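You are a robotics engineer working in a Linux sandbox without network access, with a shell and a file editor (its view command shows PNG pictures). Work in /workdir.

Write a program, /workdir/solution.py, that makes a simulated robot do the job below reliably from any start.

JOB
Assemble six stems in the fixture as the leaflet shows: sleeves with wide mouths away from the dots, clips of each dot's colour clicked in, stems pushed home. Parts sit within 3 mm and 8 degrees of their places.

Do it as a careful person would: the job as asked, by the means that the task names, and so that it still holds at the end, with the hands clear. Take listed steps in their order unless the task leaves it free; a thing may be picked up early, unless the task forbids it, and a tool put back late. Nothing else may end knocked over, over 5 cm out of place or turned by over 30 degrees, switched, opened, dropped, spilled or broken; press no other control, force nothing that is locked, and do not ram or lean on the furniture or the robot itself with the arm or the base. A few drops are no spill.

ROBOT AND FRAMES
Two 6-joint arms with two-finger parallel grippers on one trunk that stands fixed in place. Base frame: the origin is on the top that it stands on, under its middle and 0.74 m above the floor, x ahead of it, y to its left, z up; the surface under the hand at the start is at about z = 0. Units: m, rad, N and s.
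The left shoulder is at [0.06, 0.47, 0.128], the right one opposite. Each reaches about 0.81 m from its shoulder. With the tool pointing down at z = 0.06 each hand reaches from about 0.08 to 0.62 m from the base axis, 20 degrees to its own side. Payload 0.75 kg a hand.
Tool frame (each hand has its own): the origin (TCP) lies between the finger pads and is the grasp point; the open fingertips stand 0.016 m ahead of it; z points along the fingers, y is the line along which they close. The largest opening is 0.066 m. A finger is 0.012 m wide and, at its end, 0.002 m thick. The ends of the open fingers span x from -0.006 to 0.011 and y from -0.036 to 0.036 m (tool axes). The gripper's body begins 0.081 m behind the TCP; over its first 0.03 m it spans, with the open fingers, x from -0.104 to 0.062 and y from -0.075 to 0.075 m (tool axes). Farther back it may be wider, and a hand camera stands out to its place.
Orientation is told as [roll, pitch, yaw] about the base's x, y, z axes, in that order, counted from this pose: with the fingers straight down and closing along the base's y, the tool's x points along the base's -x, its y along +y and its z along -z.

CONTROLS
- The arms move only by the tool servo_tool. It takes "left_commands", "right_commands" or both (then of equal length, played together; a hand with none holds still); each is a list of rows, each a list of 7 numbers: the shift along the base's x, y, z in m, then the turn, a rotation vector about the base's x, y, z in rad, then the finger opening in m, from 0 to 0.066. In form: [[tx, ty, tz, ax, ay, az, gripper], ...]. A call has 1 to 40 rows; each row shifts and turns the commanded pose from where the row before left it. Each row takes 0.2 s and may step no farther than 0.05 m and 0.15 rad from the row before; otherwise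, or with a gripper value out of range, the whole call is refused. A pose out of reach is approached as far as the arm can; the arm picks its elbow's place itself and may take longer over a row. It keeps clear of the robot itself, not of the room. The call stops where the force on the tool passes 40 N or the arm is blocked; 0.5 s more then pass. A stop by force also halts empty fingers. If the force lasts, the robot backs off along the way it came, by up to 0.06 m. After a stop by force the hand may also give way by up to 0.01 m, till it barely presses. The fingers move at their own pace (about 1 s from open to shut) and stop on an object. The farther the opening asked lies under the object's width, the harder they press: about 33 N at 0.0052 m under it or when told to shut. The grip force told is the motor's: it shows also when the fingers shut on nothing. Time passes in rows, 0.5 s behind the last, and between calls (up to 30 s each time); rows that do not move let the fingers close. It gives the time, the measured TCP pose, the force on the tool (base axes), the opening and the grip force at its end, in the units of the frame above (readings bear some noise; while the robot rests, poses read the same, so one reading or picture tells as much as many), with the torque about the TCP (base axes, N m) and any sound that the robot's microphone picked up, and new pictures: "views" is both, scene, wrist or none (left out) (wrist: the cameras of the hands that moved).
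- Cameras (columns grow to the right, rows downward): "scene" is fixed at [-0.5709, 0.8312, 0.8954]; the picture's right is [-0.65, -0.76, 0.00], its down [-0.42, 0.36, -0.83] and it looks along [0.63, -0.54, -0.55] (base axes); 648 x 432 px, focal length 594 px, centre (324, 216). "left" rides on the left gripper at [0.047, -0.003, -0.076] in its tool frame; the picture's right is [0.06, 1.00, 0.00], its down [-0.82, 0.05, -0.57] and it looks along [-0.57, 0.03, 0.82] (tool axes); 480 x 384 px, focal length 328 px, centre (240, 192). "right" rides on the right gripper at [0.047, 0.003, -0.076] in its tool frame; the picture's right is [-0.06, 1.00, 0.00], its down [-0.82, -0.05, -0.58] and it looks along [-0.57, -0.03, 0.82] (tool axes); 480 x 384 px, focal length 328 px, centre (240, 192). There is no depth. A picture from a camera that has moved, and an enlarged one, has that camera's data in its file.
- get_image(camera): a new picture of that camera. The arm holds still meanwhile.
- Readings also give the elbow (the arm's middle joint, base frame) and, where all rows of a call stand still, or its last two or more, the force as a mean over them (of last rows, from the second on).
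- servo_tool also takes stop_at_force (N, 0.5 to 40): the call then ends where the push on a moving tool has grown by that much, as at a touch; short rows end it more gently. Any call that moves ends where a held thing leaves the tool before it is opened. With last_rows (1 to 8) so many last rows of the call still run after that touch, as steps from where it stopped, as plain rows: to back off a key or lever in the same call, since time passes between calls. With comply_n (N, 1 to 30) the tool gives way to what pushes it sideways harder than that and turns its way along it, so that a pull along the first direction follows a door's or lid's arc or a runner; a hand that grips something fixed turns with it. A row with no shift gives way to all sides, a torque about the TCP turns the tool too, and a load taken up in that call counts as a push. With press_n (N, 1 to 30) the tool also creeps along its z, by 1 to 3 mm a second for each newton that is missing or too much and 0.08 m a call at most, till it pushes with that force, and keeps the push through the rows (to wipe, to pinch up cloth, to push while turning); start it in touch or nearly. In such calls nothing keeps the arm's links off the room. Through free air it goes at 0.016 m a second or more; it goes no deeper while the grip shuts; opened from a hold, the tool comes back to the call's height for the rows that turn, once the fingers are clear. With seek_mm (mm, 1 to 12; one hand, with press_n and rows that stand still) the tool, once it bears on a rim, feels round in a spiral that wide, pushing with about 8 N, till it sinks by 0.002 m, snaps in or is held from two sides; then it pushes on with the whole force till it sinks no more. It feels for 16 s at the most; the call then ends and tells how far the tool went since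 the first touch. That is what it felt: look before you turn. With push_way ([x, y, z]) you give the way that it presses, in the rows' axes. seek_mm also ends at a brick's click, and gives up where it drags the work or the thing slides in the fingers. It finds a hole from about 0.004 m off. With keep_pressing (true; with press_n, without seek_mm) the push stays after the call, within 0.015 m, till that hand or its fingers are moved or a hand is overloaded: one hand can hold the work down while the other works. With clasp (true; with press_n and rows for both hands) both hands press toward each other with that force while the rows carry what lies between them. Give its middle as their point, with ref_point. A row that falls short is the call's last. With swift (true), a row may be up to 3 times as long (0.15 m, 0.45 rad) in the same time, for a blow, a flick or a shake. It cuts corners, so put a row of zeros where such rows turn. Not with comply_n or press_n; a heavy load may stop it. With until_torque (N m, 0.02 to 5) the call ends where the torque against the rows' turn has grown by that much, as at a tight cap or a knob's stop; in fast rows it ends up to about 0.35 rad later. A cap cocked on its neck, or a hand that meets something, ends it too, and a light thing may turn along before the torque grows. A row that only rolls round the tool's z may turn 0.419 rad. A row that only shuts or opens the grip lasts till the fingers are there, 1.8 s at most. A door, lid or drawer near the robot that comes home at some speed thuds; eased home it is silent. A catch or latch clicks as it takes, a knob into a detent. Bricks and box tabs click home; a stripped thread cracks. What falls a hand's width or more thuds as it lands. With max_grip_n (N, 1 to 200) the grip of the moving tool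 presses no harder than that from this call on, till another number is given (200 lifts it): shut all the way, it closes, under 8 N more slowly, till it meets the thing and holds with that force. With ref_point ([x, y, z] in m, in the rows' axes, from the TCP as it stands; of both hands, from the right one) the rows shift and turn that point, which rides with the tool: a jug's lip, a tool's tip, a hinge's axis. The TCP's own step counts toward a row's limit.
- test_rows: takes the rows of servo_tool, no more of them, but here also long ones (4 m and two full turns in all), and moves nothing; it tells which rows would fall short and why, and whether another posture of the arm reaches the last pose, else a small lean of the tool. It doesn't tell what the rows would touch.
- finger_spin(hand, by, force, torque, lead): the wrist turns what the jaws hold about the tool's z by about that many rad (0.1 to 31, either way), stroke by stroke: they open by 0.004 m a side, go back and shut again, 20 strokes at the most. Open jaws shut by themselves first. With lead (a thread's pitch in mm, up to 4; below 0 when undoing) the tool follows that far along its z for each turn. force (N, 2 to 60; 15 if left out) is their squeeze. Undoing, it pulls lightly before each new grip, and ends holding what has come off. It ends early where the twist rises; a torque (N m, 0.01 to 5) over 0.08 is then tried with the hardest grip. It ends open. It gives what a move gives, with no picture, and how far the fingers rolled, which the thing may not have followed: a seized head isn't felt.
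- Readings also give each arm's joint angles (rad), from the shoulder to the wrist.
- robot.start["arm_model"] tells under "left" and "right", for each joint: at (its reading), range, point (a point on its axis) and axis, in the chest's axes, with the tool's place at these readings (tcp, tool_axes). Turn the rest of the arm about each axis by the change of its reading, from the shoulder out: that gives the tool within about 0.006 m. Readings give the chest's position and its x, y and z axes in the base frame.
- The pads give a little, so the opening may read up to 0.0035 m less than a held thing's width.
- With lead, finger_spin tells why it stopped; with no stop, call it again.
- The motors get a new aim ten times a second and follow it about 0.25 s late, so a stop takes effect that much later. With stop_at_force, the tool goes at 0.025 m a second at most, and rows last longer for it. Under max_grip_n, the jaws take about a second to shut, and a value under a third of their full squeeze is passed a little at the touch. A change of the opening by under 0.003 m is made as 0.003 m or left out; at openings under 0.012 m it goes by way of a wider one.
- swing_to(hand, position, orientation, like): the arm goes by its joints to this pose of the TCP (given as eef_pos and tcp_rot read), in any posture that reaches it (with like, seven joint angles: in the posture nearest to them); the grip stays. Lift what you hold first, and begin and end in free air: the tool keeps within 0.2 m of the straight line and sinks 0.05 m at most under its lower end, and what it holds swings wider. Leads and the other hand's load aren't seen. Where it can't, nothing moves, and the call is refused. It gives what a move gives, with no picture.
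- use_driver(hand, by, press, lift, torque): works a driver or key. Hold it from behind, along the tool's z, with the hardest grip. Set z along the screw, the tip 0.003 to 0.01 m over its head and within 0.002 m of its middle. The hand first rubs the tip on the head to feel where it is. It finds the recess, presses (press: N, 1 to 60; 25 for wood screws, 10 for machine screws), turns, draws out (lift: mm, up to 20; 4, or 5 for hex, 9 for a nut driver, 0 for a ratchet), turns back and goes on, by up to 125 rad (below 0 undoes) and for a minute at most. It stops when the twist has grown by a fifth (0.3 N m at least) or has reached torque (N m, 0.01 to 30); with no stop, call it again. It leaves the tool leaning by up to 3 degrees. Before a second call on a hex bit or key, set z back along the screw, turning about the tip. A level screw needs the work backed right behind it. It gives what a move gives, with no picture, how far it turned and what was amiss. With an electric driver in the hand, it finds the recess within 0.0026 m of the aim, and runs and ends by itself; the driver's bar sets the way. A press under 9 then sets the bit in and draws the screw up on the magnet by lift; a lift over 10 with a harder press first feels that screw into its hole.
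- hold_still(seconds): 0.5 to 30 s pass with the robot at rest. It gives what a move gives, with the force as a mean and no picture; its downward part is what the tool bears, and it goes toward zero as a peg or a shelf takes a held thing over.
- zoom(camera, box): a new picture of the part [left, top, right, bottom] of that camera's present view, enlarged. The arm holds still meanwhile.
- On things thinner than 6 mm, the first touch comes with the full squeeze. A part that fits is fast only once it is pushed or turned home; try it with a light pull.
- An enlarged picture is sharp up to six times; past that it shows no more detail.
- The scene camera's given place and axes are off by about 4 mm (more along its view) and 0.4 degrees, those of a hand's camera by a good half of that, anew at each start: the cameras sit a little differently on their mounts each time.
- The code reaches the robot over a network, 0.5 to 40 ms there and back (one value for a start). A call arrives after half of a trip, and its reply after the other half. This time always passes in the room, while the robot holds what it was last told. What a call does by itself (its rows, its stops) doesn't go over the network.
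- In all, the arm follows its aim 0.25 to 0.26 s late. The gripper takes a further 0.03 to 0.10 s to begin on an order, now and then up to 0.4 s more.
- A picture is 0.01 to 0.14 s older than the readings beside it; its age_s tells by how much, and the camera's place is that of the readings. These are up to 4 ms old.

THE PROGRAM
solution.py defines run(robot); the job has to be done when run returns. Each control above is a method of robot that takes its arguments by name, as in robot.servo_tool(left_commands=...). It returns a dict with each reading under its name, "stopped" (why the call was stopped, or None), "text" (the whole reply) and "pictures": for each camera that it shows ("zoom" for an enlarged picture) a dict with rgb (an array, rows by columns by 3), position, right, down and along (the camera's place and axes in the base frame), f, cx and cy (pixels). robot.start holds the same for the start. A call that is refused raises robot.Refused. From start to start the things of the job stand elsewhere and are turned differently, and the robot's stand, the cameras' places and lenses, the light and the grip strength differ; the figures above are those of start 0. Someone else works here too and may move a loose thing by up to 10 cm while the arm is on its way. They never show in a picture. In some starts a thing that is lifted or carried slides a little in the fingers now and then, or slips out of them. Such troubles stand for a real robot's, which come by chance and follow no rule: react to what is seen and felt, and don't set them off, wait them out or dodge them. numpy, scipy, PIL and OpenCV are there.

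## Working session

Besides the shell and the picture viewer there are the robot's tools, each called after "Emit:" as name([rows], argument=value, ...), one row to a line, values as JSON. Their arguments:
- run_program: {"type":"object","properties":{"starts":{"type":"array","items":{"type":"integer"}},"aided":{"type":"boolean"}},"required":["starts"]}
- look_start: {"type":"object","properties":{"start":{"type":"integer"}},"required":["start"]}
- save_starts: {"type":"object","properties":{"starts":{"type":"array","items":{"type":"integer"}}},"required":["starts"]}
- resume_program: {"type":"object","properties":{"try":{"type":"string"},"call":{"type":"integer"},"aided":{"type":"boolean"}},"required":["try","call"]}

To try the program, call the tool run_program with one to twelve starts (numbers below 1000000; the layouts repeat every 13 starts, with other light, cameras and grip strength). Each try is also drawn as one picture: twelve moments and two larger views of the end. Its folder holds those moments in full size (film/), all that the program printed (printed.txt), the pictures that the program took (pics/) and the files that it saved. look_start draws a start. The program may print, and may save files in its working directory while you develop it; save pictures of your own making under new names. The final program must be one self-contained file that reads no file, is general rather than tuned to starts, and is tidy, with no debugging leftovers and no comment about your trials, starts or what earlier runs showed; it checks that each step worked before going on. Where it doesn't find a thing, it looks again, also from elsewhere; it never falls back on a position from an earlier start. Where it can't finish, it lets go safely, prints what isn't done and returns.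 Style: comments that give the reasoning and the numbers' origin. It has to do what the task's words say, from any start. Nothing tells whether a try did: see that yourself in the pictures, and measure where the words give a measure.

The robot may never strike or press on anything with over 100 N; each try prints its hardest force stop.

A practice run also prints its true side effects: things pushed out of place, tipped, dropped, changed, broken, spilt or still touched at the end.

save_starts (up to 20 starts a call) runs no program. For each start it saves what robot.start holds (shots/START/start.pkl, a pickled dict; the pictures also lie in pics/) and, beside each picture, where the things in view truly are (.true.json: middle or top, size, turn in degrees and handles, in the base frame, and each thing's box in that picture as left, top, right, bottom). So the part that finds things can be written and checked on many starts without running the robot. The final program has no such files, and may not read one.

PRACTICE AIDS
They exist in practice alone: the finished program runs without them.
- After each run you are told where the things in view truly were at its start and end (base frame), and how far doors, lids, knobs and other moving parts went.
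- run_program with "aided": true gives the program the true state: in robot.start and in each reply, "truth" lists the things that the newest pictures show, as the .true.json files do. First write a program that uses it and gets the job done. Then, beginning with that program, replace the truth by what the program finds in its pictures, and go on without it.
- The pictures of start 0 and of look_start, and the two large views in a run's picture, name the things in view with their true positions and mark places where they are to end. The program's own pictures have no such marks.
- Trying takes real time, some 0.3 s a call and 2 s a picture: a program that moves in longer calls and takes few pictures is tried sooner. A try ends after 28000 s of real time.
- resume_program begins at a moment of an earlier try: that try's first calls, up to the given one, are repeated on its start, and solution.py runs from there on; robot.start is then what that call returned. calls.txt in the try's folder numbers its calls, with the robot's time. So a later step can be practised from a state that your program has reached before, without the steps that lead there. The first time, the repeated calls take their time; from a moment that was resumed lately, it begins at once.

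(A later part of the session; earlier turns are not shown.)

```bash
cd /workdir; wc -l dev/p*.py; cat dev/mk.sh; cat dev/p1*.py
```

```text
  165 dev/p1_geom.py
  245 dev/p2_vision.py
  154 dev/p3_shapes.py
  343 dev/p4_arm.py
  312 dev/p5_plan.py
  556 dev/p6_job.py
   69 dev/parts.py
 1844 total
#!/bin/bash
cd /workdir; cat dev/p1_geom.py dev/p2_vision.py dev/p3_shapes.py dev/p4_arm.py dev/p5_plan.py dev/p6_job.py $(for f in "$@"; do echo dev/$f.py; done) > solution.py; python3 -m py_compile solution.py
from collections import namedtuple
from itertools import product

import cv2
import numpy as np
from scipy.linalg import block_diag
from scipy.spatial.transform import Rotation

# ----------------------------------------------------------------------------- poses
# Lengths are in mm throughout; only the calls to the robot use metres. A pose is a
# 4 x 4 matrix, a twist is [shift in mm, rotation vector in rad].

DEG = np.pi / 180
DOWN = np.diag([-1.0, 1.0, -1.0])       # the tool's axes at roll = pitch = yaw = 0


def pose(R=None, p=(0, 0, 0)):
    T = np.eye(4)
    T[:3, 3] = p
    if R is not None:
        T[:3, :3] = R
    return T


def shift(x=0.0, y=0.0, z=0.0):
    return pose(None, (x, y, z))


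def turn(x=0.0, y=0.0, z=0.0):
    return pose(cv2.Rodrigues(np.array([x, y, z], float))[0])


def inv(T):
    return pose(T[:3, :3].T, -T[:3, :3].T @ T[:3, 3])


def apply(T, points):
    return np.asarray(points, float) @ T[:3, :3].T + T[:3, 3]


def rotvec(T):
    return Rotation.from_matrix(T[:3, :3]).as_rotvec()


def twist(T):
    return np.r_[T[:3, 3], rotvec(T)]


def untwist(d):
    return shift(*d[:3]) @ turn(*d[3:])


def gap(A, B):
    """The twist in the base's axes that takes pose A to pose B."""
    return np.r_[B[:3, 3] - A[:3, 3], rotvec(B @ inv(A))]


def nudge(T, d):
    """Pose T moved by a twist in the base's axes."""
    return pose(turn(*d[3:])[:3, :3] @ T[:3, :3], T[:3, 3] + d[:3])


def heading(T):
    return np.arctan2(T[1, 0], T[0, 0])


def level(T, z=None):
    """Pose T laid flat, optionally at height z."""
    return shift(T[0, 3], T[1, 3], T[2, 3] if z is None else z) @ turn(z=heading(T))


def spread(x, y, z, roll, pitch, yaw):
    """Standard deviations of a pose along and about its own axes, from mm and degrees."""
    return np.array([x, y, z, roll * DEG, pitch * DEG, yaw * DEG])


def norm(v):
    return float(np.linalg.norm(v))


def axes_pose(axes, p):
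    U, _, V = np.linalg.svd(np.array(axes, float).T)    # the readings are rounded
    return pose(U @ V, p)


# ----------------------------------------------------------------------------- shapes

class Shape:
    """A rigid thing as the edges that show in a picture and the solids that hide them."""

    def __init__(self, colour=None):
        self.colour = colour
        self.faces = []                     # flat sides: the normal, and points with their shades
        self.marks = np.zeros((0, 6))       # points on sharp edges, with their tangents
        self.boxes = np.zeros((0, 2, 3))
        self.tubes = []                     # round bodies about x: x0, r0, x1, r1, points

    def line(self, a, b, count):
        a, b = np.array(a, float), np.array(b, float)
        points = a + np.outer((np.arange(count) + 0.5) / count, b - a)
        self._add(points, np.tile((b - a) / norm(b - a), (count, 1)))

    def chain(self, corners, counts):
        for i, count in enumerate(counts):
            self.line(corners[i], corners[(i + 1) % len(corners)], count)

    def arc(self, centre, u, v, radius, count, start=-180, end=180):
        a = (start + (end - start) * (np.arange(count)[:, None] + 0.5) / count) * DEG
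        self._add(centre + radius * (np.cos(a) * u + np.sin(a) * v), np.cos(a) * v - np.sin(a) * u)

    def ring(self, x, radius, count, half=180):
        """A circle about x, or the part of it within `half` degrees of the top."""
        self.arc(np.array([x, 0, 0]), np.array([0, 0, 1]), np.array([0, 1, 0]), radius, count, -half, half)

    def box(self, a, b):
        self.boxes = np.vstack([self.boxes, [[np.minimum(a, b), np.maximum(a, b)]]])

    def tube(self, x0, r0, x1, r1, count):
        self.tubes.append((x0, r0, x1, r1, count))

    def face(self, normal, *grids):
        """Each grid is lists of x, y and z, and the logarithm of its brightness there."""
        self.faces.append((np.array(normal), np.array([(*p, shade) for *axes, shade in grids for p in product(*axes)])))

    def _add(self, points, tangents):
        self.marks = np.vstack([self.marks, np.hstack([points, tangents])])

    def all_edges(self, eye):
        """The sharp edges and the outlines of the round bodies as seen from the eye."""
        rows = [self.marks]
        for x0, r0, x1, r1, count in self.tubes:
            slope = (r1 - r0) / (x1 - x0)
            cosine = (r0 + slope * (eye[0] - x0)) / np.hypot(eye[1], eye[2])
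            t = (np.arange(count)[:, None] + 0.5) / max(count, 1)
            for side in (-1, 1):
                a = np.arctan2(eye[2], eye[1]) + side * np.arccos(np.clip(cosine, -1, 1))
                along = np.array([1, slope * np.cos(a), slope * np.sin(a)])
                first = np.array([x0, r0 * np.cos(a), r0 * np.sin(a)])
                rows.append(np.hstack([first + t * (x1 - x0) * along, np.tile(along / norm(along), (count, 1))]))
        return np.vstack(rows)

    def edges(self, eye):
        rows = self.all_edges(eye)
        return rows[~self.hides(rows[:, :3], eye)]

    def hides(self, points, eye, margin=-0.3):
        """Which points a solid hides from the eye. Solids are grown by the margin: shrunk a
        little so as not to hide their own edges, grown to keep clear of another thing's."""
        way = eye - points
        way[np.abs(way) < 1e-6] = 1e-6
        hidden = np.zeros(len(points), bool)
        if len(self.boxes):
            a = (self.boxes[:, 0] - margin - points[:, None]) / way[:, None]
            b = (self.boxes[:, 1] + margin - points[:, None]) / way[:, None]
            near, far = np.minimum(a, b).max(2), np.maximum(a, b).min(2)
            hidden = ((far > near) & (far > 0)).any(1)
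        for x0, r0, x1, r1, _ in self.tubes:
            a = (min(x0, x1) - margin - points[:, 0]) / way[:, 0]
            b = (max(x0, x1) + margin - points[:, 0]) / way[:, 0]
            near, far = np.maximum(np.minimum(a, b), 0), np.maximum(a, b)
            closest = -(points[:, 1:] * way[:, 1:]).sum(1) / (way[:, 1:] ** 2).sum(1)
            across = points[:, 1:] + np.clip(closest, near, far)[:, None] * way[:, 1:]
            hidden |= (far > near) & (np.hypot(*across.T) < min(r0, r1) + margin)
        return hidden
```

```bash
cd /workdir; cat dev/p2*.py
```

```text
# ----------------------------------------------------------------------------- pictures

FAINT = 0.03        # a slope of 3 % per pixel is half believed to be an edge: thrice the grain

# Colours as log(red / green), log(blue / green). They lie at least 0.28 apart, and a
# camera's cast shifts them by less than 0.1.
PALETTE = {"grey": (0, -0.03), "table": (-0.2, -0.22), "wood": (0.24, -0.36), "orange": (0.6, -0.66),
           "red": (0.75, -0.1), "green": (-0.52, -0.44), "blue": (-0.33, 0.42)}


class Picture:
    """A hand camera's picture. Points given to it are in the camera's own frame."""

    def __init__(self, data):
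        self.rgb = np.asarray(data["rgb"])
        self.f = data["f"]
        self.centre = np.array([data["cx"], data["cy"]]) - 0.5
        self.size = np.array(self.rgb.shape[1::-1])
        # In logarithms a contrast does not depend on how bright the light is; the offset
        # keeps the grain of dark parts from counting as contrast.
        self.log = cv2.GaussianBlur(np.log(self.rgb.astype(np.float32) + 20), (0, 0), 0.7)
        self.free = np.ones(self.rgb.shape[:2], np.uint8)
        self._maps = self._colours = None

    def project(self, points):
        return points[..., :2] / np.maximum(points[..., 2:], 1) * self.f + self.centre

    def rays(self, pixels):
        flat = (np.asarray(pixels, float) - self.centre) / self.f
        return np.concatenate([flat, np.ones_like(flat[..., :1])], -1)

    def cover(self, polygon):
        """Leave out what lies behind this polygon, and 3 px of blur round it."""
        corners = np.round(self.project(polygon)).astype(np.int32)
        cv2.fillPoly(self.free, [corners], 0)
        cv2.polylines(self.free, [corners], True, 0, 6)

    def shows(self, pixels):
        i = np.clip(np.round(pixels).astype(int), 0, self.size - 1)
        return (i > 2).all(-1) & (i < self.size - 3).all(-1) & (self.free[i[..., 1], i[..., 0]] > 0)

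    def colours(self):
        """For each pixel, the index of the nearest colour of the palette."""
        if self._colours is None:
            log = np.log(cv2.GaussianBlur(self.rgb.astype(np.float32), (0, 0), 1.0) + 10)
            tint = log[..., [0, 2]] - log[..., 1:2]
            self._colours = ((tint[:, :, None] - np.float32(list(PALETTE.values()))) ** 2).sum(3).argmin(2)
        return self._colours

    def share(self, colour, points):
        """What share of these points shows this colour; 0 if hardly any is in view."""
        pixels = self.project(points)
        u, v = np.round(pixels[self.shows(pixels)]).astype(int).T
        return float(np.mean(self.colours()[v, u] == list(PALETTE).index(colour))) if len(u) > len(points) / 4 else 0.0

    def overlap(self, colour, pixels):
        """Intersection over union of these pixels' hull and this colour's patch round it."""
        hull = cv2.convexHull(np.float32(pixels))[:, 0]
        middle = (hull.min(0) + hull.max(0)) / 2
        inner, outer = (cv2.fillPoly(np.zeros_like(self.free), [np.int32(np.round(middle + scale * (hull - middle)))], 1) & self.free
                        for scale in (1, 2))
        patch = outer & (self.colours() == list(PALETTE).index(colour))
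        return (inner & patch).sum() / ((inner | patch).sum() + 1)

    def patches(self, camera, colour, length, width, height):
        """Poses in the world, best first, where a level rectangle of this size has this
        colour and its surroundings have not. Which end is which is left open."""
        like = self.colours() == list(PALETTE).index(colour)
        layers = np.dstack([like * self.free, self.free]).astype(np.float32)
        distance = (height - camera[2, 3]) / camera[2, 2]
        cell = max(distance / 200, min(width / 6, 5))
        count = int(2.2 * distance / cell)
        lens = np.array([[self.f, 0, self.centre[0]], [0, self.f, self.centre[1]], [0, 0, 1]])
        margin = min(0.45 * width + 2, 10)
        boxes = [(int((length + m) / cell) | 1, int((width + m) / cell) | 1) for m in (0, 2 * margin, 4 * margin)]
        found = []
        for yaw in np.linspace(0, np.pi, int(np.clip(2.5 * length / width, 16, 72)), endpoint=False):
            plane = shift(*apply(camera, (0, 0, distance))) @ turn(z=yaw) @ shift(-count * cell / 2, -count * cell / 2)
            warp = lens @ (inv(camera) @ plane)[:3, [0, 1, 3]] * [cell, cell, 1]
            flat = cv2.warpPerspective(layers, warp, (count, count), flags=cv2.WARP_INVERSE_MAP | cv2.INTER_LINEAR)
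            inner, middle, outer = (cv2.boxFilter(flat, -1, box, normalize=False, borderType=cv2.BORDER_CONSTANT)
                                    for box in boxes)
            ring, in_view = outer - middle, inner[..., 1] / np.prod(boxes[0])
            score = (inner[..., 0] / (inner[..., 1] + 1e-3) - ring[..., 0] / (ring[..., 1] + 1e-3)) * np.sqrt(np.abs(in_view))
            score = cv2.GaussianBlur(score * (in_view > 0.5), (0, 0), 0.6)
            for v, u in np.argwhere((score > 0.45) & (score >= cv2.dilate(score, np.ones(boxes[0][::-1])))):
                found.append((score[v, u], plane @ shift(u * cell, v * cell)))
        kept = []
        for _, T in sorted(found, key=lambda item: -item[0]):
            if not any((np.abs(apply(inv(other), T[:3, 3])[:2]) < (0.6 * length, width + 4)).all() for other in kept):
                kept.append(T)
        return kept

    def edge_maps(self):
        """For eight directions, how surely each pixel lies on an edge with that normal."""
        if self._maps is None:
            gx, gy = cv2.Sobel(self.log, -1, 1, 0) / 8, cv2.Sobel(self.log, -1, 0, 1) / 8
            xx, xy, yy = (gx * gx).mean(2), (gx * gy).mean(2), (gy * gy).mean(2)
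            self._maps = []
            for a in np.arange(8) * np.pi / 4:
                swing = (xx - yy) / 2 * np.float32(np.cos(a)) + xy * np.float32(np.sin(a))
                across, along = (np.sqrt(np.maximum((xx + yy) / 2 + s * swing, 0)) for s in (1, -1))
                excess = np.maximum(across - along, 0) ** 2
                self._maps.append(excess / (excess + np.float32(FAINT ** 2)) * self.free)
        return self._maps

    def nearest_edges(self, pixels, normals, sigma):
        """How far along each normal the likeliest edge lies, and how likely it is."""
        reach = np.ceil(2.5 * sigma) + 1
        steps = np.arange(-reach - 1, reach + 1.01, 0.5)
        line = pixels[:, None] + normals[:, None] * steps[:, None]
        beside = normals[:, None, ::-1] * [-1, 1]
        profile = sum(cv2.remap(self.log, (line + s * beside).astype(np.float32), None, cv2.INTER_LINEAR,
                                borderMode=cv2.BORDER_REPLICATE) for s in (-1.5, 0, 1.5)) / 3
        slope = np.sqrt((((profile[:, 4:] - profile[:, :-4]) / 2) ** 2).mean(2))
        before, here, after = slope[:, :-2], slope[:, 1:-1], slope[:, 2:]
        offsets = steps[3:-3] + 0.25 * (before - after) / np.minimum(before - 2 * here + after, -1e-9)
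        peaks = (here >= before) & (here > after) & (here > FAINT / 3) & self.shows(line[:, 3:-3])
        likely = peaks * here ** 2 / (here ** 2 + FAINT ** 2) * np.exp(-0.5 * (offsets / sigma).clip(-9, 9) ** 2)
        best = np.arange(len(pixels)), likely.argmax(1)
        return np.where(likely[best] > 0, offsets[best], 0), likely[best]


class Match:
    """Fits a shape's edges to a picture, starting from a guess of its pose in the camera.

    The guess comes with a covariance along the shape's own axes. Blockers are other things
    (shape, pose in the camera) that may hide parts of it. Afterwards `pose` is the result,
    `information` what the picture alone tells about it, `score` the share of the edges in
    view that are there, `seen` their number and `whole` their share of all that face the camera."""

    def __init__(self, picture, shape, guess, covariance, blockers=()):
        self.picture, self.shape, self.blockers = picture, shape, blockers
        self.guess, self.covariance = guess, covariance
        self.pose, self.information = guess, np.zeros((6, 6))
        self.score, self.seen, self.whole, self.merit = 0.0, 0, 0.0, -np.inf
        for start, sigma in self._starts():
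            self._refine(start, sigma)

    def _unblocked(self, points):
        keep = points[:, 2] > 20
        for shape, place in self.blockers:
            keep &= ~shape.hides(apply(inv(place), points), inv(place)[:3, 3], 0.7)
        return keep

    def _view(self, T):
        """The edge points in sight: pixels, normals, and the pixels' derivatives by a twist."""
        edges = self.shape.edges(inv(T)[:3, 3])
        edges = edges[self._unblocked(apply(T, edges[:, :3]))]
        points = apply(T, edges[:, :3])
        pixels = self.picture.project(points)
        lens = np.concatenate([np.tile(np.eye(2), (len(points), 1, 1)), -points[:, :2, None] / points[:, 2:, None]], 2)
        by_shift = lens @ T[:3, :3] * (self.picture.f / points[:, 2, None, None])
        tangents = (by_shift @ edges[:, 3:, None])[..., 0]
        normals = tangents[:, ::-1] * [1, -1] / (np.linalg.norm(tangents, axis=1, keepdims=True) + 1e-9)
        return pixels, normals, np.concatenate([by_shift, np.cross(edges[:, None, :3], by_shift)], 2)

    def _starts(self):
        """Where the guess is looser than an edge search can span, try a grid of poses within
        2.5 sigma, each at every shift in the picture, and start from the best few."""
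        pixels, normals, slopes = self._view(self.guess)
        inside = self.picture.shows(pixels)
        if inside.sum() < 10:
            return []
        root = np.linalg.cholesky(self.covariance)
        slopes = slopes[inside] @ root
        across = (normals[inside, None] @ slopes)[:, 0]
        if norm(across) / np.sqrt(len(across)) < 1.2:
            return [(self.guess, 2.0)]
        shifting = slopes.mean(0)
        others = np.linalg.svd(shifting)[2][2:].T
        _, sizes, modes = np.linalg.svd(across @ others / np.sqrt(len(across)), full_matrices=False)
        pitch = 2.0
        while np.prod(2 * np.floor(2.5 * sizes / pitch) + 1) > 130:
            pitch *= 1.1
        axes = [np.arange(-np.floor(2.5 * s / pitch), np.floor(2.5 * s / pitch) + 1) * pitch / max(s, 1e-9) for s in sizes]
        grid = np.stack(np.meshgrid(*axes), -1).reshape(-1, 4)
        grid = grid[np.linalg.norm(grid, axis=1) < 3] @ modes @ others.T
        reach = int(min(3 * np.linalg.norm(shifting, axis=1).max() + 2, 60))
        maps = [np.pad(cv2.GaussianBlur(m, (0, 0), 0.5 * pitch), 2 * reach) for m in self.picture.edge_maps()]
        moves = np.stack(np.meshgrid(*[np.arange(-reach, reach + 1)] * 2), -1) @ np.linalg.pinv(shifting).T
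        found = []
        for deviation in grid:
            pixels, normals, _ = self._view(self.guess @ untwist(root @ deviation))
            kinds = np.round(np.arctan2(normals[:, 1], normals[:, 0]) * 8 / np.pi).astype(int) % 8
            near = ((pixels > -reach) & (pixels < self.picture.size + reach - 1)).all(1)
            stride = near.sum() // 250 + 1
            votes = np.zeros(moves.shape[:2], np.float32)
            for (u, v), kind in zip(np.round(pixels[near][::stride]).astype(int) + reach, kinds[near][::stride]):
                votes += maps[kind][v:v + 2 * reach + 1, u:u + 2 * reach + 1]
            votes *= stride * np.exp(-0.01 * ((moves + deviation) ** 2).sum(2))
            best = np.unravel_index(votes.argmax(), votes.shape)
            found.append((votes[best], deviation + moves[best]))
        found.sort(key=lambda item: -item[0])
        return [(self.guess @ untwist(root @ deviation), 1.2 * pitch) for _, deviation in found[:4]]

    def _refine(self, T, first_sigma):
        """Gauss-Newton steps on the edges' offsets, with an ever narrower search."""
        # A seventh unknown is how many pixels fatter shade and blur make the thing look,
        # lest that be taken for its being nearer.
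        stiffness, fat = block_diag(np.linalg.inv(self.covariance), 1 / 0.5 ** 2), 0.0
        for sigma in np.r_[np.geomspace(first_sigma, 1.0, 6), 1.0, 1.0]:
            outline, normals, slopes = self._view(T)
            inside = self.picture.shows(outline)
            if inside.sum() < 10:
                return
            pixels, normals = outline[inside], normals[inside]
            outward = np.sign(((pixels - pixels.mean(0)) * normals).sum(1))
            offsets, likely = self.picture.nearest_edges(pixels + fat * outward[:, None] * normals, normals, sigma)
            rows = np.c_[(normals[:, None] @ slopes[inside])[:, 0], outward]
            deviation, step = np.r_[twist(inv(self.guess) @ T), fat], np.zeros(7)
            # Neighbouring points err alike, so together they count as 40 at most, of 0.4 px each.
            trust = likely * min(1, 40 / len(rows)) / 0.4 ** 2
            for _ in range(3):
                weights = trust / (1 + ((offsets - rows @ step) / (0.7 * sigma)) ** 2)
                normal = rows.T * weights @ rows
                step = np.linalg.solve(normal + stiffness, rows.T @ (weights * offsets) - stiffness @ deviation)
            T, fat = T @ untwist(step[:6]), fat + step[6]
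        information = normal[:6, :6] - np.outer(normal[6, :6], normal[6, :6]) / (normal[6, 6] + stiffness[6, 6])
        # A clip's edges are much the same from all sides, so its colour has to decide.
        score, weight = likely.mean(), len(likely)
        if self.shape.faces:
            score, weight = score * self._likeness(T), self.picture.overlap(self.shape.colour, outline) ** 3
        merit = weight * score ** 2 * np.exp(-0.005 * deviation @ stiffness @ deviation)
        if merit > self.merit:
            self.pose, self.information, self.merit = T, information, merit
            self.score, self.seen, self.whole = score, len(likely), inside.mean()

    def _likeness(self, T):
        """From 0 to 1, how well the colour and the shades of the faces in sight fit."""
        eye, samples, misfits = inv(T)[:3, 3], [], []
        for normal, face in self.shape.faces:
            points = apply(T, face[:, :3])
            pixels = self.picture.project(points)
            keep = self.picture.shows(pixels) & self._unblocked(points)
            if normal @ eye > 0.45 * norm(eye) and keep.sum() > 3:
                u, v = np.round(pixels[keep]).astype(int).T
                misfit = self.picture.log[v, u].mean(1) - face[keep, 3]
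                samples += list(points[keep])
                misfits += list(misfit - misfit.mean())
        if not samples:
            return 0.0
        # Shadows and gloss alone make a misfit of about 0.15.
        return self.picture.share(self.shape.colour, np.array(samples)) / (1 + (max(np.std(misfits) - 0.15, 0) / 0.2) ** 2)
```

```bash
cd /workdir; cat dev/p3*.py dev/p4*.py
```

```text
# ----------------------------------------------------------------------------- the things
# All sizes are the things' own, measured in close-up pictures. The world is the fixture's
# frame: origin on the table under its middle, x along the row of bays, the dots towards -y.

PITCH = 48.0                                # from bay to bay
PLATE, BEAM, POSTS = 12.0, 29.6, 45.4       # heights of the fixture's three levels
DOT_Y, DOT_RADIUS = -72.0, 8.4
SLEEVE_AXIS = 12.5                          # above whatever a sleeve lies on
STEM_AXIS, CLIP_MIDDLE = 5.5, 3.5           # likewise
SEAT = 42.5                                 # height of a seated sleeve's axis
POCKET = 3.0                                # the pocket's middle, along the sleeve
RACK = 16.5                                 # height of the board on which the clips wait


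def bay_x(bay):
    return PITCH * (bay - 2.5)


def fixture_shape():
    shape = Shape()
    shape.box((-149.5, -99.3, 0), (149.5, 67.6, PLATE))
    shape.chain([(-149.5, -99.3, PLATE), (149.5, -99.3, PLATE), (149.5, 67.6, PLATE), (-149.5, 67.6, PLATE)],
                [50, 30, 50, 30])
    for x in map(bay_x, range(6)):
        shape.arc(np.array([x, DOT_Y, PLATE]), *np.eye(3)[:2], DOT_RADIUS, 16)
        shape.box((x - 7.9, -56, PLATE), (x + 7.9, 56, BEAM))
        for sx in (-1, 1):
            shape.line((x + sx * 7.9, -40.15, BEAM), (x + sx * 7.9, 40.15, BEAM), 16)
            for sy in (-1, 1):
                def at(across, along, z):
                    return x + sx * across, sy * along, z
                # A block under each end of the beam carries two L-shaped posts.
                shape.box(at(0, 40.15, PLATE), at(19.4, 56, BEAM))
                shape.box(at(15.15, 40.15, PLATE), at(19.4, 56, POSTS))
                shape.box(at(11.95, 51.7, PLATE), at(19.4, 56, POSTS))
                outline = [(19.4, 56), (11.95, 56), (11.95, 51.7), (15.15, 51.7), (15.15, 40.15), (19.4, 40.15)]
                shape.chain([at(a, b, POSTS) for a, b in outline], [3, 1, 1, 4, 1, 6])
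                shape.chain([at(0, 56, PLATE), at(19.4, 56, PLATE), at(19.4, 56, POSTS)], [4, 6])
                shape.chain([at(7.9, 40.15, PLATE), at(19.4, 40.15, PLATE), at(19.4, 40.15, POSTS)], [2, 6])
                shape.chain([at(0, 56, BEAM), at(11.95, 56, BEAM), at(11.95, 56, POSTS)], [3, 3])
                shape.line(at(7.9, 40.15, BEAM), at(15.15, 40.15, BEAM), 2)
    return shape


def sleeve_shape():
    """x runs from the wide mouth to the narrow one, and the clip's pocket faces up."""
    shape = Shape("grey")
    wide, waist, narrow, rib = 13.4, 11.65, 11.95, 13.4
    near, far, floor, rails = -6.5, 12.4, 8.7, 10.85        # the pocket
    for end, radius, mouth in ((-1, wide, 9.5), (1, narrow, 8.0)):
        shape.tube(end * 51, radius - 1.3, end * 49.7, radius, 1)
        shape.ring(end * 49.7, radius, 24)
        shape.ring(end * 51, radius - 1.3, 24)
        shape.ring(end * 51, mouth, 20)
    shape.tube(-49.7, wide, -11.15, wide, 14)
    shape.tube(-11.15, waist, near, waist, 2)
    shape.tube(far, waist, 24, waist, 0)
    shape.tube(24, narrow, 49.7, narrow, 10)
    shape.ring(-11.15, wide, 30)
    shape.ring(-11.15, waist, 24)
    for a, b in ((14.55, 17.1), (21.3, 23.95)):
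        shape.tube(a, rib, b, rib, 0)
        shape.ring(a, rib, 28)
        shape.ring(b, rib, 28)
    shape.box((near, -8, -8), (far, 8, floor))
    for x in (near, far):
        shape.ring(x, waist, 6, 30)
        shape.line((x, -6.4, floor), (x, 6.4, floor), 5)
    for s in (-1, 1):
        for a, b in ((-13.9, -11.3), (14.55, 17.1), (21.3, 23.95)):     # lugs at the sides
            shape.box((a, 0, -3.3), (b, s * 16.55, 3.3))
            for z in (-3.3, 3.3):
                shape.chain([(a, s * 13, z), (a, s * 16.55, z), (b, s * 16.55, z), (b, s * 13, z)], [2, 2, 2])
            for x in (a, b):
                shape.line((x, s * 16.55, 3.3), (x, s * 16.55, -3.3), 2)
        shape.box((near, s * 6.4, 0), (far, s * 8.2, rails))
        shape.chain([(near, s * 6.4, rails), (far, s * 6.4, rails), (far, s * 8.2, rails), (near, s * 8.2, rails)],
                    [8, 1, 8, 1])
        shape.line((near, s * 6.4, floor), (far, s * 6.4, floor), 6)
    return shape


def stem_shape():
    """x runs from the forked head to the tip; the fork's slot is upright."""
    shape = Shape("orange")
    profile = [(108, 2.7), (106, 4.5), (-68.8, 4.5), (-72.3, 7.0), (-75.9, 5.8), (-85.0, 5.8)]
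    for a, b, count in zip(profile, profile[1:], (2, 45, 2, 2, 4)):
        shape.tube(*a, *b, count)
    # The long sides say nothing about where the stem ends, so the few edges across it count more.
    shape.ring(108, 2.7, 30)
    shape.ring(106, 4.5, 50)
    shape.ring(-72.3, 7.0, 16, 90)
    for a, b, y0, y1, z, counts in ((-85.0, -92.9, -8.2, 8.2, 5.0, [2, 6, 2, 6]),       # the collar
                                    (-92.9, -108, 2.9, 7.25, 4.8, [5, 2, 5]),           # the prongs
                                    (-92.9, -108, -2.9, -7.25, 4.8, [5, 2, 5])):
        shape.box((a, y0, -z), (b, y1, z))
        for s in (-1, 1):
            shape.chain([(a, y0, s * z), (b, y0, s * z), (b, y1, s * z), (a, y1, s * z)], counts)
        for y in (y0, y1):
            shape.line((b, y, -z), (b, y, z), 3)
    return shape


def clip_shape(colour):
    """Two rails with a back wall and a floor; the roller sits between them at +x."""
    shape = Shape(colour)
    x, y, z, inner, back, roller = 8.5, 5.4, 3.5, 3.7, -5.4, 1.6
    shape.box((-x, -y, -z), (back, y, z))
    shape.box((-x, -y, -z), (roller, y, -1.5))
    shape.box((roller, -y, -1), (7, y, 1))
    shape.line((back, -inner, z), (back, inner, z), 5)
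    shape.line((7, -inner, 0), (7, inner, 0), 4)
    for level_z in (1, -z):
        shape.line((roller, -inner, level_z), (roller, inner, level_z), 5)
    for s in (-1, 1):
        shape.box((-x, s * inner, -z), (x, s * y, z))
        shape.line((-x, -y, s * z), (-x, y, s * z), 7)
        shape.chain([(-x, s * y, z), (-x, s * y, -z), (x, s * y, -z), (x, s * y, z)], [4, 10, 4, 10])
        shape.chain([(roller, s * inner, -z), (x, s * inner, -z), (x, s * inner, z), (back, s * inner, z)], [4, 4, 8])
        shape.face((0, s, 0), ((-7, -3.5, 0, 3.5, 7), [s * y], (-2, 0, 2), 0))
    rails, between = ((-7, -2.5, 2.5, 7), (-4.5, 4.5)), (-2, 0, 2)
    shape.face((0, 0, 1), (*rails, [z], 0), ([-7.2], between, [z], 0), ((-3.5, -2, -0.5), between, [2], -0.55),
               ((3.3, 4.8), (-1.8, 1.8), [2.3], -0.05))
    shape.face((0, 0, -1), (*rails, [-z], 0), ((-7, -4.5, -2, 0), between, [-z], 0), ((3.8, 5.3), (-1.8, 1.8), [-2], -0.2))
    shape.face((-1, 0, 0), ([-x], (-3.5, 0, 3.5), between, 0))
    shape.face((1, 0, 0), ([x], (-4.5, 4.5), between, 0), ([7], (-1.8, 1.8), (-1, 1), -0.1))
    return shape


def leaflet_shape():
    """The origin is the middle of its foot; it leans back by 30 degrees."""
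    shape = Shape()
    shape.chain([(0, 210, 0), (151, 210, 263), (151, -210, 263), (0, -210, 0)], [40] * 4)
    return shape


def finger_shape(opening):
    """The fingers' sharp outlines in the hand's frame."""
    shape = Shape()
    for s in (-1, 1):
        y = opening / 2
        shape.chain([(-22.97, s * (y + 5.03), -50), (-4.97, s * y, 0), (4.97, s * y, 0), (4.97, s * (y + 1.78), 0),
                     (9.92, s * (y + 13), -25)], [25, 10, 2, 16])
    return shape


def finger_shadows(opening):
    """Two polygons in the hand's frame that cover all that the camera sees of the fingers."""
    outline = np.array([(-30, 7, -70), (-5, 0, 0), (5, 0, 0), (5, 1.8, 0), (14, 21, -44), (15, 70, -44), (-30, 70, -70)])
    return [(outline + (0, opening / 2, 0)) * (1, s, 1) for s in (-1, 1)]


FIXTURE, LEAFLET = fixture_shape(), leaflet_shape()

# ----------------------------------------------------------------------------- the arms
# The hand's frame has the tool's axes, with its origin between the fingertips.

FINGERTIPS = shift(3.8, 0, 16)
MOUNTS = {      # the cameras in the hand's frame, from the robot's description
    "left": shift(43.2, -2.76, -91.5) @ turn(*np.array([-28.1, -26.43, 83.63]) * DEG),
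    "right": shift(43.2, 2.76, -91.5) @ turn(*np.array([-26.86, -28.55, 90.23]) * DEG)}
JOINTS = [0, 1, 3, 4, 5, 6]     # of the seven readings; the third is a dummy
SWING = (-1.13, 1.35)           # rad; beyond these test_rows says that the arm would meet the body

GAINS = np.array([80, 230, 230, 50, 50, 26]) * 1e3   # N mm / rad; the joints' stiffness
SLACK = np.array([4, 12, 8, 1.5, 3, 4]) * 1e-3      # rad; most of each joint's dead band by friction

# The readings are off by several degrees and millimetres. A Kalman filter learns why from
# every picture of a known thing. Its parts, with their standard deviations beforehand:
OFFSETS, SAG, WRIST, STAND, LOCAL = slice(0, 6), slice(6, 8), slice(8, 14), slice(14, 20), slice(20, 26)
DOUBT = np.r_[np.array([1.5, 1, 1, 2.5, 2.5, 2.5]) * DEG,    # each joint's zero
              np.array([1.0, 1.0]) * DEG,                    # shoulder and elbow at full stretch
              spread(2, 2, 2, 1, 1, 1),                      # the hand on its wrist
              spread(1, 1, 2, 0.1, 0.1, 0.1),                # the arm's base in the world
              spread(0.6, 0.6, 0.8, 0.15, 0.15, 0.15)]       # the rest, which varies with posture

ENOUGH = 0.45       # a thing that is there scores 0.55 or more, a chance fit under 0.4

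Sighting = namedtuple("Sighting", "pose score whole merit state doubt")


class Mishap(Exception):
    """A step did not go as planned; it may be tried again."""


def hand_pose(x=0.0, y=0.0, z=0.0, yaw=0.0, pitch=0.0, roll=0.0):
    """Fingers down, the camera looking along `yaw`; a positive pitch tips its view down."""
    return shift(x, y, z) @ turn(z=yaw) @ turn(y=pitch) @ turn(x=roll) @ pose(DOWN)


def split(step, pace):
    """A twist as rows of at most `pace` mm; none if it is next to nothing."""
    count = int(np.ceil(max(norm(step[:3]) / pace, norm(step[3:]) / 0.1) - 1e-3))
    return [step / max(count, 1)] * count


class Arm:
    def __init__(self, robot, side):
        self.robot, self.side = robot, side
        model, chest = robot.start["arm_model"][side], np.array(robot.start["chest position"])
        self.axes = np.array([np.array(model["axis"][j]) / norm(model["axis"][j]) for j in JOINTS])
        self.pivots = (np.array(model["point"])[JOINTS] + chest) * 1000
        self.limits = np.vstack([SWING, np.array(model["range"])[JOINTS[1:]]])
        self.home_q = np.array(model["at"])[JOINTS]
        self.home = axes_pose(model["tool_axes"], (np.array(model["tcp"]) + chest) * 1000)
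        self.wrist = apply(inv(self.home @ FINGERTIPS), self.pivots[4])     # in the hand's frame
        self.mount = MOUNTS[side]
        self.lens = None                    # any whole picture of this camera
        self.base = np.eye(4)               # the robot's base frame in the world
        self.state, self.doubt = np.zeros(26), np.diag(DOUBT ** 2)
        self.opening = 66.0                 # as last ordered
        self.q = self.home_q
        self.lead = np.zeros(6)             # how far each joint's aim is ahead of the joint
        self.load = None                    # the part between the fingers,
        self.held = self.grasp = None       # its pose in the hand's frame, how it was taken,
        self.troubles = 0                   # and the mishaps since
        self.sounds = ""
        self._note(robot.start)

    # ---- where the hand is

    def _note(self, reply):
        side = self.side
        q = np.array(reply[side + "_joint angles"])[JOINTS]
        # What the model can't explain fades over about half a radian of joint travel.
        keep = np.ones(26)
        keep[LOCAL] = np.exp(-norm(q - self.q) / 0.6)
        self.state = self.state * keep
        self.doubt = self.doubt * np.outer(keep, keep) + np.diag((1 - keep ** 2) * DOUBT ** 2)
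        self.q = q
        R = Rotation.from_euler("xyz", reply[side + "_tcp_rot"]).as_matrix() @ DOWN
        # The pose is read more finely than the joints, so the difference is carried along.
        self.finer = gap(self._chain(q)[0], pose(R, np.array(reply[side + "_eef_pos"]) * 1000))
        self.width = reply[side + "_gripper_width"] * 1000
        self.force = self.base[:3, :3] @ reply[side + "_force"]

    def _chain(self, q):
        """The tool's pose in the base frame for these joint angles, and its Jacobian."""
        R, p, axes, pivots = np.eye(3), np.zeros(3), [], []
        for axis, pivot, angle in zip(self.axes, self.pivots, q - self.home_q):
            axes.append(R @ axis)
            pivots.append(R @ pivot + p)
            R = R @ cv2.Rodrigues(axis * angle)[0]
            p = pivots[-1] - R @ pivot
        tool = pose(R, p) @ self.home
        return tool, np.vstack([np.cross(axes, tool[:3, 3] - pivots).T, np.transpose(axes)])

    def _true(self, q, state):
        """The hand's pose in the world when the joints read q."""
        bent = q + state[OFFSETS]
        bent[1:3] -= state[SAG] * self._chain(q)[1][2, 1:3] / 600      # by the weight's lever
        tool = nudge(self._chain(bent)[0], self.finer)
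        return nudge(untwist(state[STAND]) @ self.base @ tool @ FINGERTIPS @ untwist(state[WRIST]), state[LOCAL])

    @property
    def hand(self):
        return self._true(self.q, self.state)

    @property
    def camera(self):
        return self.hand @ self.mount

    def links(self, q):
        """Points along the forearm in the world, from the upper arm's far corner (300 mm
        from the shoulder, straight up when that joint reads 0) to the wrist."""
        swing = q[0] * self.axes[0, 2]
        corner = self.pivots[1] + 300 * np.r_[np.sin(q[1]) * np.array([np.cos(swing), np.sin(swing)]), np.cos(q[1])]
        return apply(self.base, np.linspace(corner, apply(self._chain(q)[0] @ FINGERTIPS, self.wrist), 6))

    def anchor(self, base, loose):
        """Move the world's origin: the robot's base frame lies at this pose in it, this surely."""
        self.base = base
        self.doubt[STAND, STAND] += np.diag(loose ** 2)

    def joints_for(self, hand, near=None):
        """The joint readings that put the hand at this pose, or None. Without `near`, the
        search starts with the elbow up and the wrist's last joint in mid range."""
        q = near
        if near is None:
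            here = apply(inv(self.base) @ hand, self.wrist) - self.pivots[1]
            q = np.array([np.arctan2(here[1], here[0]) * self.axes[0, 2], 0.3, 1.5, 0, 1.35, 0])
            if not SWING[0] - 0.15 < q[0] < SWING[1] + 0.15:
                return None
            q[5] = twist(inv(self._true(q, self.state)) @ hand)[5] * np.sign(self.axes[5] @ self.home[:3, 2])
        for _ in range(25):
            error = gap(inv(self.base) @ self._true(q, self.state) @ inv(FINGERTIPS), inv(self.base) @ hand @ inv(FINGERTIPS))
            if norm(error[:3]) < 0.03 and norm(error[3:]) < 2e-4:
                q = np.r_[q[:5], np.angle(np.exp(1j * q[5]))]
                return q if (q > self.limits[:, 0]).all() and (q < self.limits[:, 1]).all() else None
            step = np.linalg.solve(self._chain(q + self.state[OFFSETS])[1], error)
            q = q + step / max(1, np.abs(step).max() / 0.4)
            if q[2] < 0.1:      # the elbow is straight: out of reach
                return None
        return None

    # ---- looking

    def picture(self, point=None):
        """The camera's whole view, or enlarged about a point as if that were 100 mm away."""
        if point is None:
            picture = Picture(self.robot.get_image(camera=self.side)["pictures"][self.side])
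        else:
            point = apply(inv(self.camera), point)
            half = self.lens.size / 2 / np.clip(point[2] / 100, 1.1, 5)
            middle = np.clip(self.lens.project(point), half, self.lens.size - half)
            box = [int(round(edge)) for edge in (*(middle - half), *(middle + half))]
            picture = Picture(self.robot.zoom(camera=self.side, box=box)["pictures"]["zoom"])
        for polygon in finger_shadows(self.width):
            picture.cover(apply(inv(self.mount), polygon))
        return picture

    def find_mount(self):
        """The camera sits a little differently each time; the open fingers show how."""
        picture = self.lens = Picture(self.robot.get_image(camera=self.side)["pictures"][self.side])
        match = Match(picture, finger_shape(self.width), inv(MOUNTS[self.side]),
                      np.diag(spread(2.5, 2, 3, 0.3, 0.3, 0.3) ** 2))
        if match.score > 0.6:
            self.mount = inv(match.pose)
        return match.score > 0.6

    def sight(self, picture, shape, guess, loose, blockers=(), rest=np.eye(4)):
        """Match a thing near the guess (a pose in the world; `loose` is its spread), from
        which it stands off by `rest`. The difference is shared between the thing and the
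        filter, by how unsure each is."""
        def seen(x):
            return inv(self._true(self.q, self.state + x[:26]) @ self.mount) @ guess @ untwist(x[26:]) @ rest
        expected = seen(np.zeros(32))
        slopes = np.array([twist(inv(expected) @ seen(d)) for d in np.eye(32) * 1e-4]).T / 1e-4
        doubt = block_diag(self.doubt, np.diag(loose ** 2))
        joint = slopes @ doubt @ slopes.T + np.diag(spread(0.1, 0.1, 0.1, 0.03, 0.03, 0.03) ** 2)
        view = inv(self.camera)
        match = Match(picture, shape, expected, joint, [(s, view @ T) for s, T in blockers])
        gain, x = doubt @ slopes.T @ np.linalg.inv(joint), np.zeros(32)
        for _ in range(3):
            x = gain @ (twist(inv(seen(x)) @ match.pose) + slopes @ x)
        shrink = match.information @ np.linalg.inv(np.eye(6) + joint @ match.information)
        return Sighting(guess @ untwist(x[26:]) @ rest, match.score * (match.seen >= 25), match.whole, max(match.merit, 0),
                        self.state + x[:26], (doubt - doubt @ slopes.T @ shrink @ slopes @ doubt)[:26, :26])

    def believe(self, sighting):
        """The thing's pose in the world, or None. If it is there, the filter learns from it."""
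        if sighting.score < ENOUGH:
            return None
        self.state, self.doubt = sighting.state, sighting.doubt
        self.base, self.state[STAND] = untwist(self.state[STAND]) @ self.base, 0
        return sighting.pose

    def locate(self, picture, shape, guesses, loose, blockers=()):
        return self.believe(max((self.sight(picture, shape, guess, loose, blockers) for guess in guesses), key=lambda s: s.merit))

    def locate_held(self, picture, shape, guess, loose):
        """The same for a thing between the fingers; poses are in the hand's frame. It pivots
        about the pads, and if that fits clearly better it may have slid three times as far."""
        lever = np.eye(6)
        lever[:3, 3:] = np.cross(inv(guess)[:3, 3] * (1, 0, 0), np.eye(3)).T
        tight, wide = (Match(picture, shape, inv(self.mount) @ guess, lever @ np.diag((scale * loose) ** 2) @ lever.T) for scale in (1, 3))
        match = wide if wide.merit > 1.1 * tight.merit else tight
        return self.mount @ match.pose if match.score >= ENOUGH - 0.05 and match.seen >= 20 else None

    def follow_tip(self, picture):
        """A stem may have tipped in the fingers, which shows at its far end alone. So raise its
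        model about the pads until the top of the tip leaves the stem's colour, which at this
        grazing angle pales to that of wood."""
        pads = shift(inv(self.held)[0, 3])
        for pitch in np.arange(15, -20, -0.2) * DEG:
            held = self.held @ pads @ turn(y=pitch) @ inv(pads)
            top = apply(inv(self.mount) @ held, [(106.5, y, 4.3) for y in (-2, 0, 2)])
            if picture.share("orange", top) + picture.share("wood", top) == 0:
                return held
        return self.held

    def aimed(self, hand, point):
        """This pose slid sideways until the point shows just short of the fingertips, in the
        part of the picture that the fingers leave free (5 to 25 degrees off the hand's z)."""
        eye, ray = apply(hand, self.mount[:3, 3]), hand[:3, :3] @ (-np.tan(17 * DEG), 0, 1)
        return shift(*(point - eye - ray * (point[2] - eye[2]) / ray[2])) @ hand

    # ---- moving

    def along(self, start, goal):
        """Hand poses and joints about every 40 mm or 0.25 rad of the way that `go` takes."""
        q0, q1 = self.joints_for(start), self.joints_for(goal)
        if q0 is None or q1 is None:
            yield goal, None
            return
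        count, q = int(max(norm(gap(start, goal)[:3]) / 40, np.abs(q1 - q0).max() / 0.25)) + 1, q0
        for t in np.arange(1, count + 1) / count:
            hand = pose(self._true(q0 + t * (q1 - q0), self.state)[:3, :3], start[:3, 3] + t * gap(start, goal)[:3])
            q = self.joints_for(hand, q)
            yield hand, q

    def _steps(self, q0, q1, pace):
        """A straight line for the tool, turned as the joints would turn it, so that the
        wrist goes round the way that it can. `pace` is in mm a row."""
        first, last = self._chain(q0)[0], self._chain(q1)[0]
        count = int(max(norm(last[:3, 3] - first[:3, 3]) / pace, np.abs(q1 - q0).max() / 0.2)) + 1
        while True:
            path = [pose(self._chain(q0 + t * (q1 - q0))[0][:3, :3], first[:3, 3] + t * (last[:3, 3] - first[:3, 3]))
                    for t in np.linspace(0, 1, count + 1)]
            steps = np.array([gap(a, b) for a, b in zip(path, path[1:])])
            if np.linalg.norm(steps[:, 3:], axis=1).max() < 0.14:       # the controls allow 0.15
                return steps
            count += 1 + count // 10

    def _send(self, steps):
        """Play these steps. What the joints don't follow of them is kept in mind as lead."""
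        rows = [[*map(float, step[:3] / 1000), *map(float, step[3:]), self.opening / 1000] for step in steps]
        self.lead = self.lead + np.linalg.solve(self._chain(self.q)[1], np.sum(steps, 0))
        for i in range(0, len(rows), 40):
            before = self.q
            reply = self.robot.servo_tool(**{self.side + "_commands": rows[i:i + 40]}, views="none")
            self._note(reply)
            self.sounds += str(reply.get("heard") or "")
            self.lead -= self.q - before
            if reply["stopped"]:
                self.lead = np.zeros(6)
                self.check_grip()
                raise Mishap(f"the {self.side} arm was stopped")

    def go(self, hand, pace=45.0, touching=False):
        """Move by the difference between where the hand is and this pose. A joint that turns
        back first gets its dead band on top, or the hand would swerve by several mm. In free
        air, what is then still missing is put down to gravity; in touch it is strain, which
        the next move takes off again."""
        before = self.q
        q = self.joints_for(hand, before if norm(gap(self.hand, hand)[3:]) < 0.5 else None)
        if q is None:
            raise Mishap(f"the {self.side} arm can't reach")
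        steps = self._steps(before, q, pace)
        first, last = self._chain(before)[1], self._chain(q)[1]
        going, ending = (np.linalg.solve(J, step) * len(steps) for J, step in ((first, steps[0]), (last, steps[-1])))
        early = np.where(np.abs(going) > 0.002, np.sign(going) * SLACK, np.clip(self.lead, -SLACK, SLACK))
        late = np.where(np.abs(ending) > 0.02, np.sign(ending) * SLACK, early)
        self._send([*split(first @ (early - self.lead), 25), *steps, *split(last @ (late - early), 25)])
        if not touching:
            self.lead = np.where(np.abs(self.q - before) > 0.005, late, np.clip(self.lead, -SLACK, SLACK))
        if norm(gap(self.hand, hand)[:3]) > 30:
            raise Mishap(f"the {self.side} arm did not get there")

    def relax(self):
        """Take off all strain, lest the hand spring aside when the fingers open."""
        self._send(split(self._chain(self.q)[1] @ -self.lead, 25))

    def sink(self, hand, pace=4.0, touching=False):
        """A short, nearly vertical move. The wrist takes out the level error by tilting the hand
        a fraction of a degree, so that the big joints with their wide dead bands need not turn back."""
        now, upright = apply(self.hand, self.wrist), apply(hand, self.wrist)
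        tilt = np.cross(upright - hand[:3, 3], (now - upright) * (1, 1, 0)) / norm(self.wrist) ** 2
        self.go(nudge(hand, np.r_[0, 0, 0, tilt * min(1, 1.2 * DEG / (norm(tilt) + 1e-9))]), pace, touching)

    def settle(self, hand, within, tries=4):
        """Soft joints with friction stop a millimetre or so off, so go again until the hand is
        close enough. `within` holds the tolerances across the table and in height."""
        for _ in range(tries):
            error = gap(self.hand, hand)
            if norm(error[:2]) < within[0] and abs(error[2]) < within[1]:
                return
            # A height that is good enough is left alone.
            self.sink(shift(z=-error[2] * (abs(error[2]) < within[1])) @ hand, 8)

    def feel(self, way, distance, step=3.0):
        """Advance in steps until the hand lags 2.5 mm behind them, and take the lag back.
        The force readings are too full of friction to tell a light touch. True if it touched."""
        start, ordered = self.hand[:3, 3], 0.0
        while ordered < distance:
            self._send([np.r_[self.base[:3, :3].T @ way * step, 0, 0, 0]])
            ordered += step
            lag = ordered - (self.hand[:3, 3] - start) @ way
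            if lag > 2.5:
                self._send([np.r_[self.base[:3, :3].T @ way * -lag, 0, 0, 0]])
                return True
        return False

    def lean(self, force):
        """Push with this much more force, until the next `go`. The arm is five times softer
        sideways than outwards, so each joint is wound up by its own share of the load."""
        J = self._chain(self.q)[1]
        force = self.base[:3, :3].T @ force
        lever = (self._chain(self.q)[0] @ FINGERTIPS)[:3, 3] - self._chain(self.q)[0][:3, 3]
        self._send(split(J @ (J.T @ np.r_[force, np.cross(lever, force)] / GAINS), 8))

    def grip(self, opening):
        """Open or shut. A row that only changes the grip lasts until the fingers are there."""
        self.opening = float(opening)
        self._send(np.zeros((1, 6)))

    def take(self, part, held, grasp):
        self.load, self.held, self.grasp, self.troubles = part, held, grasp, 0

    @property
    def holding(self):
        return self.width > 4       # half of the thinnest part

    def check_grip(self):
        if self.load and not self.holding:
            raise Mishap(f"the {self.load.kind.name} has slipped out")
```

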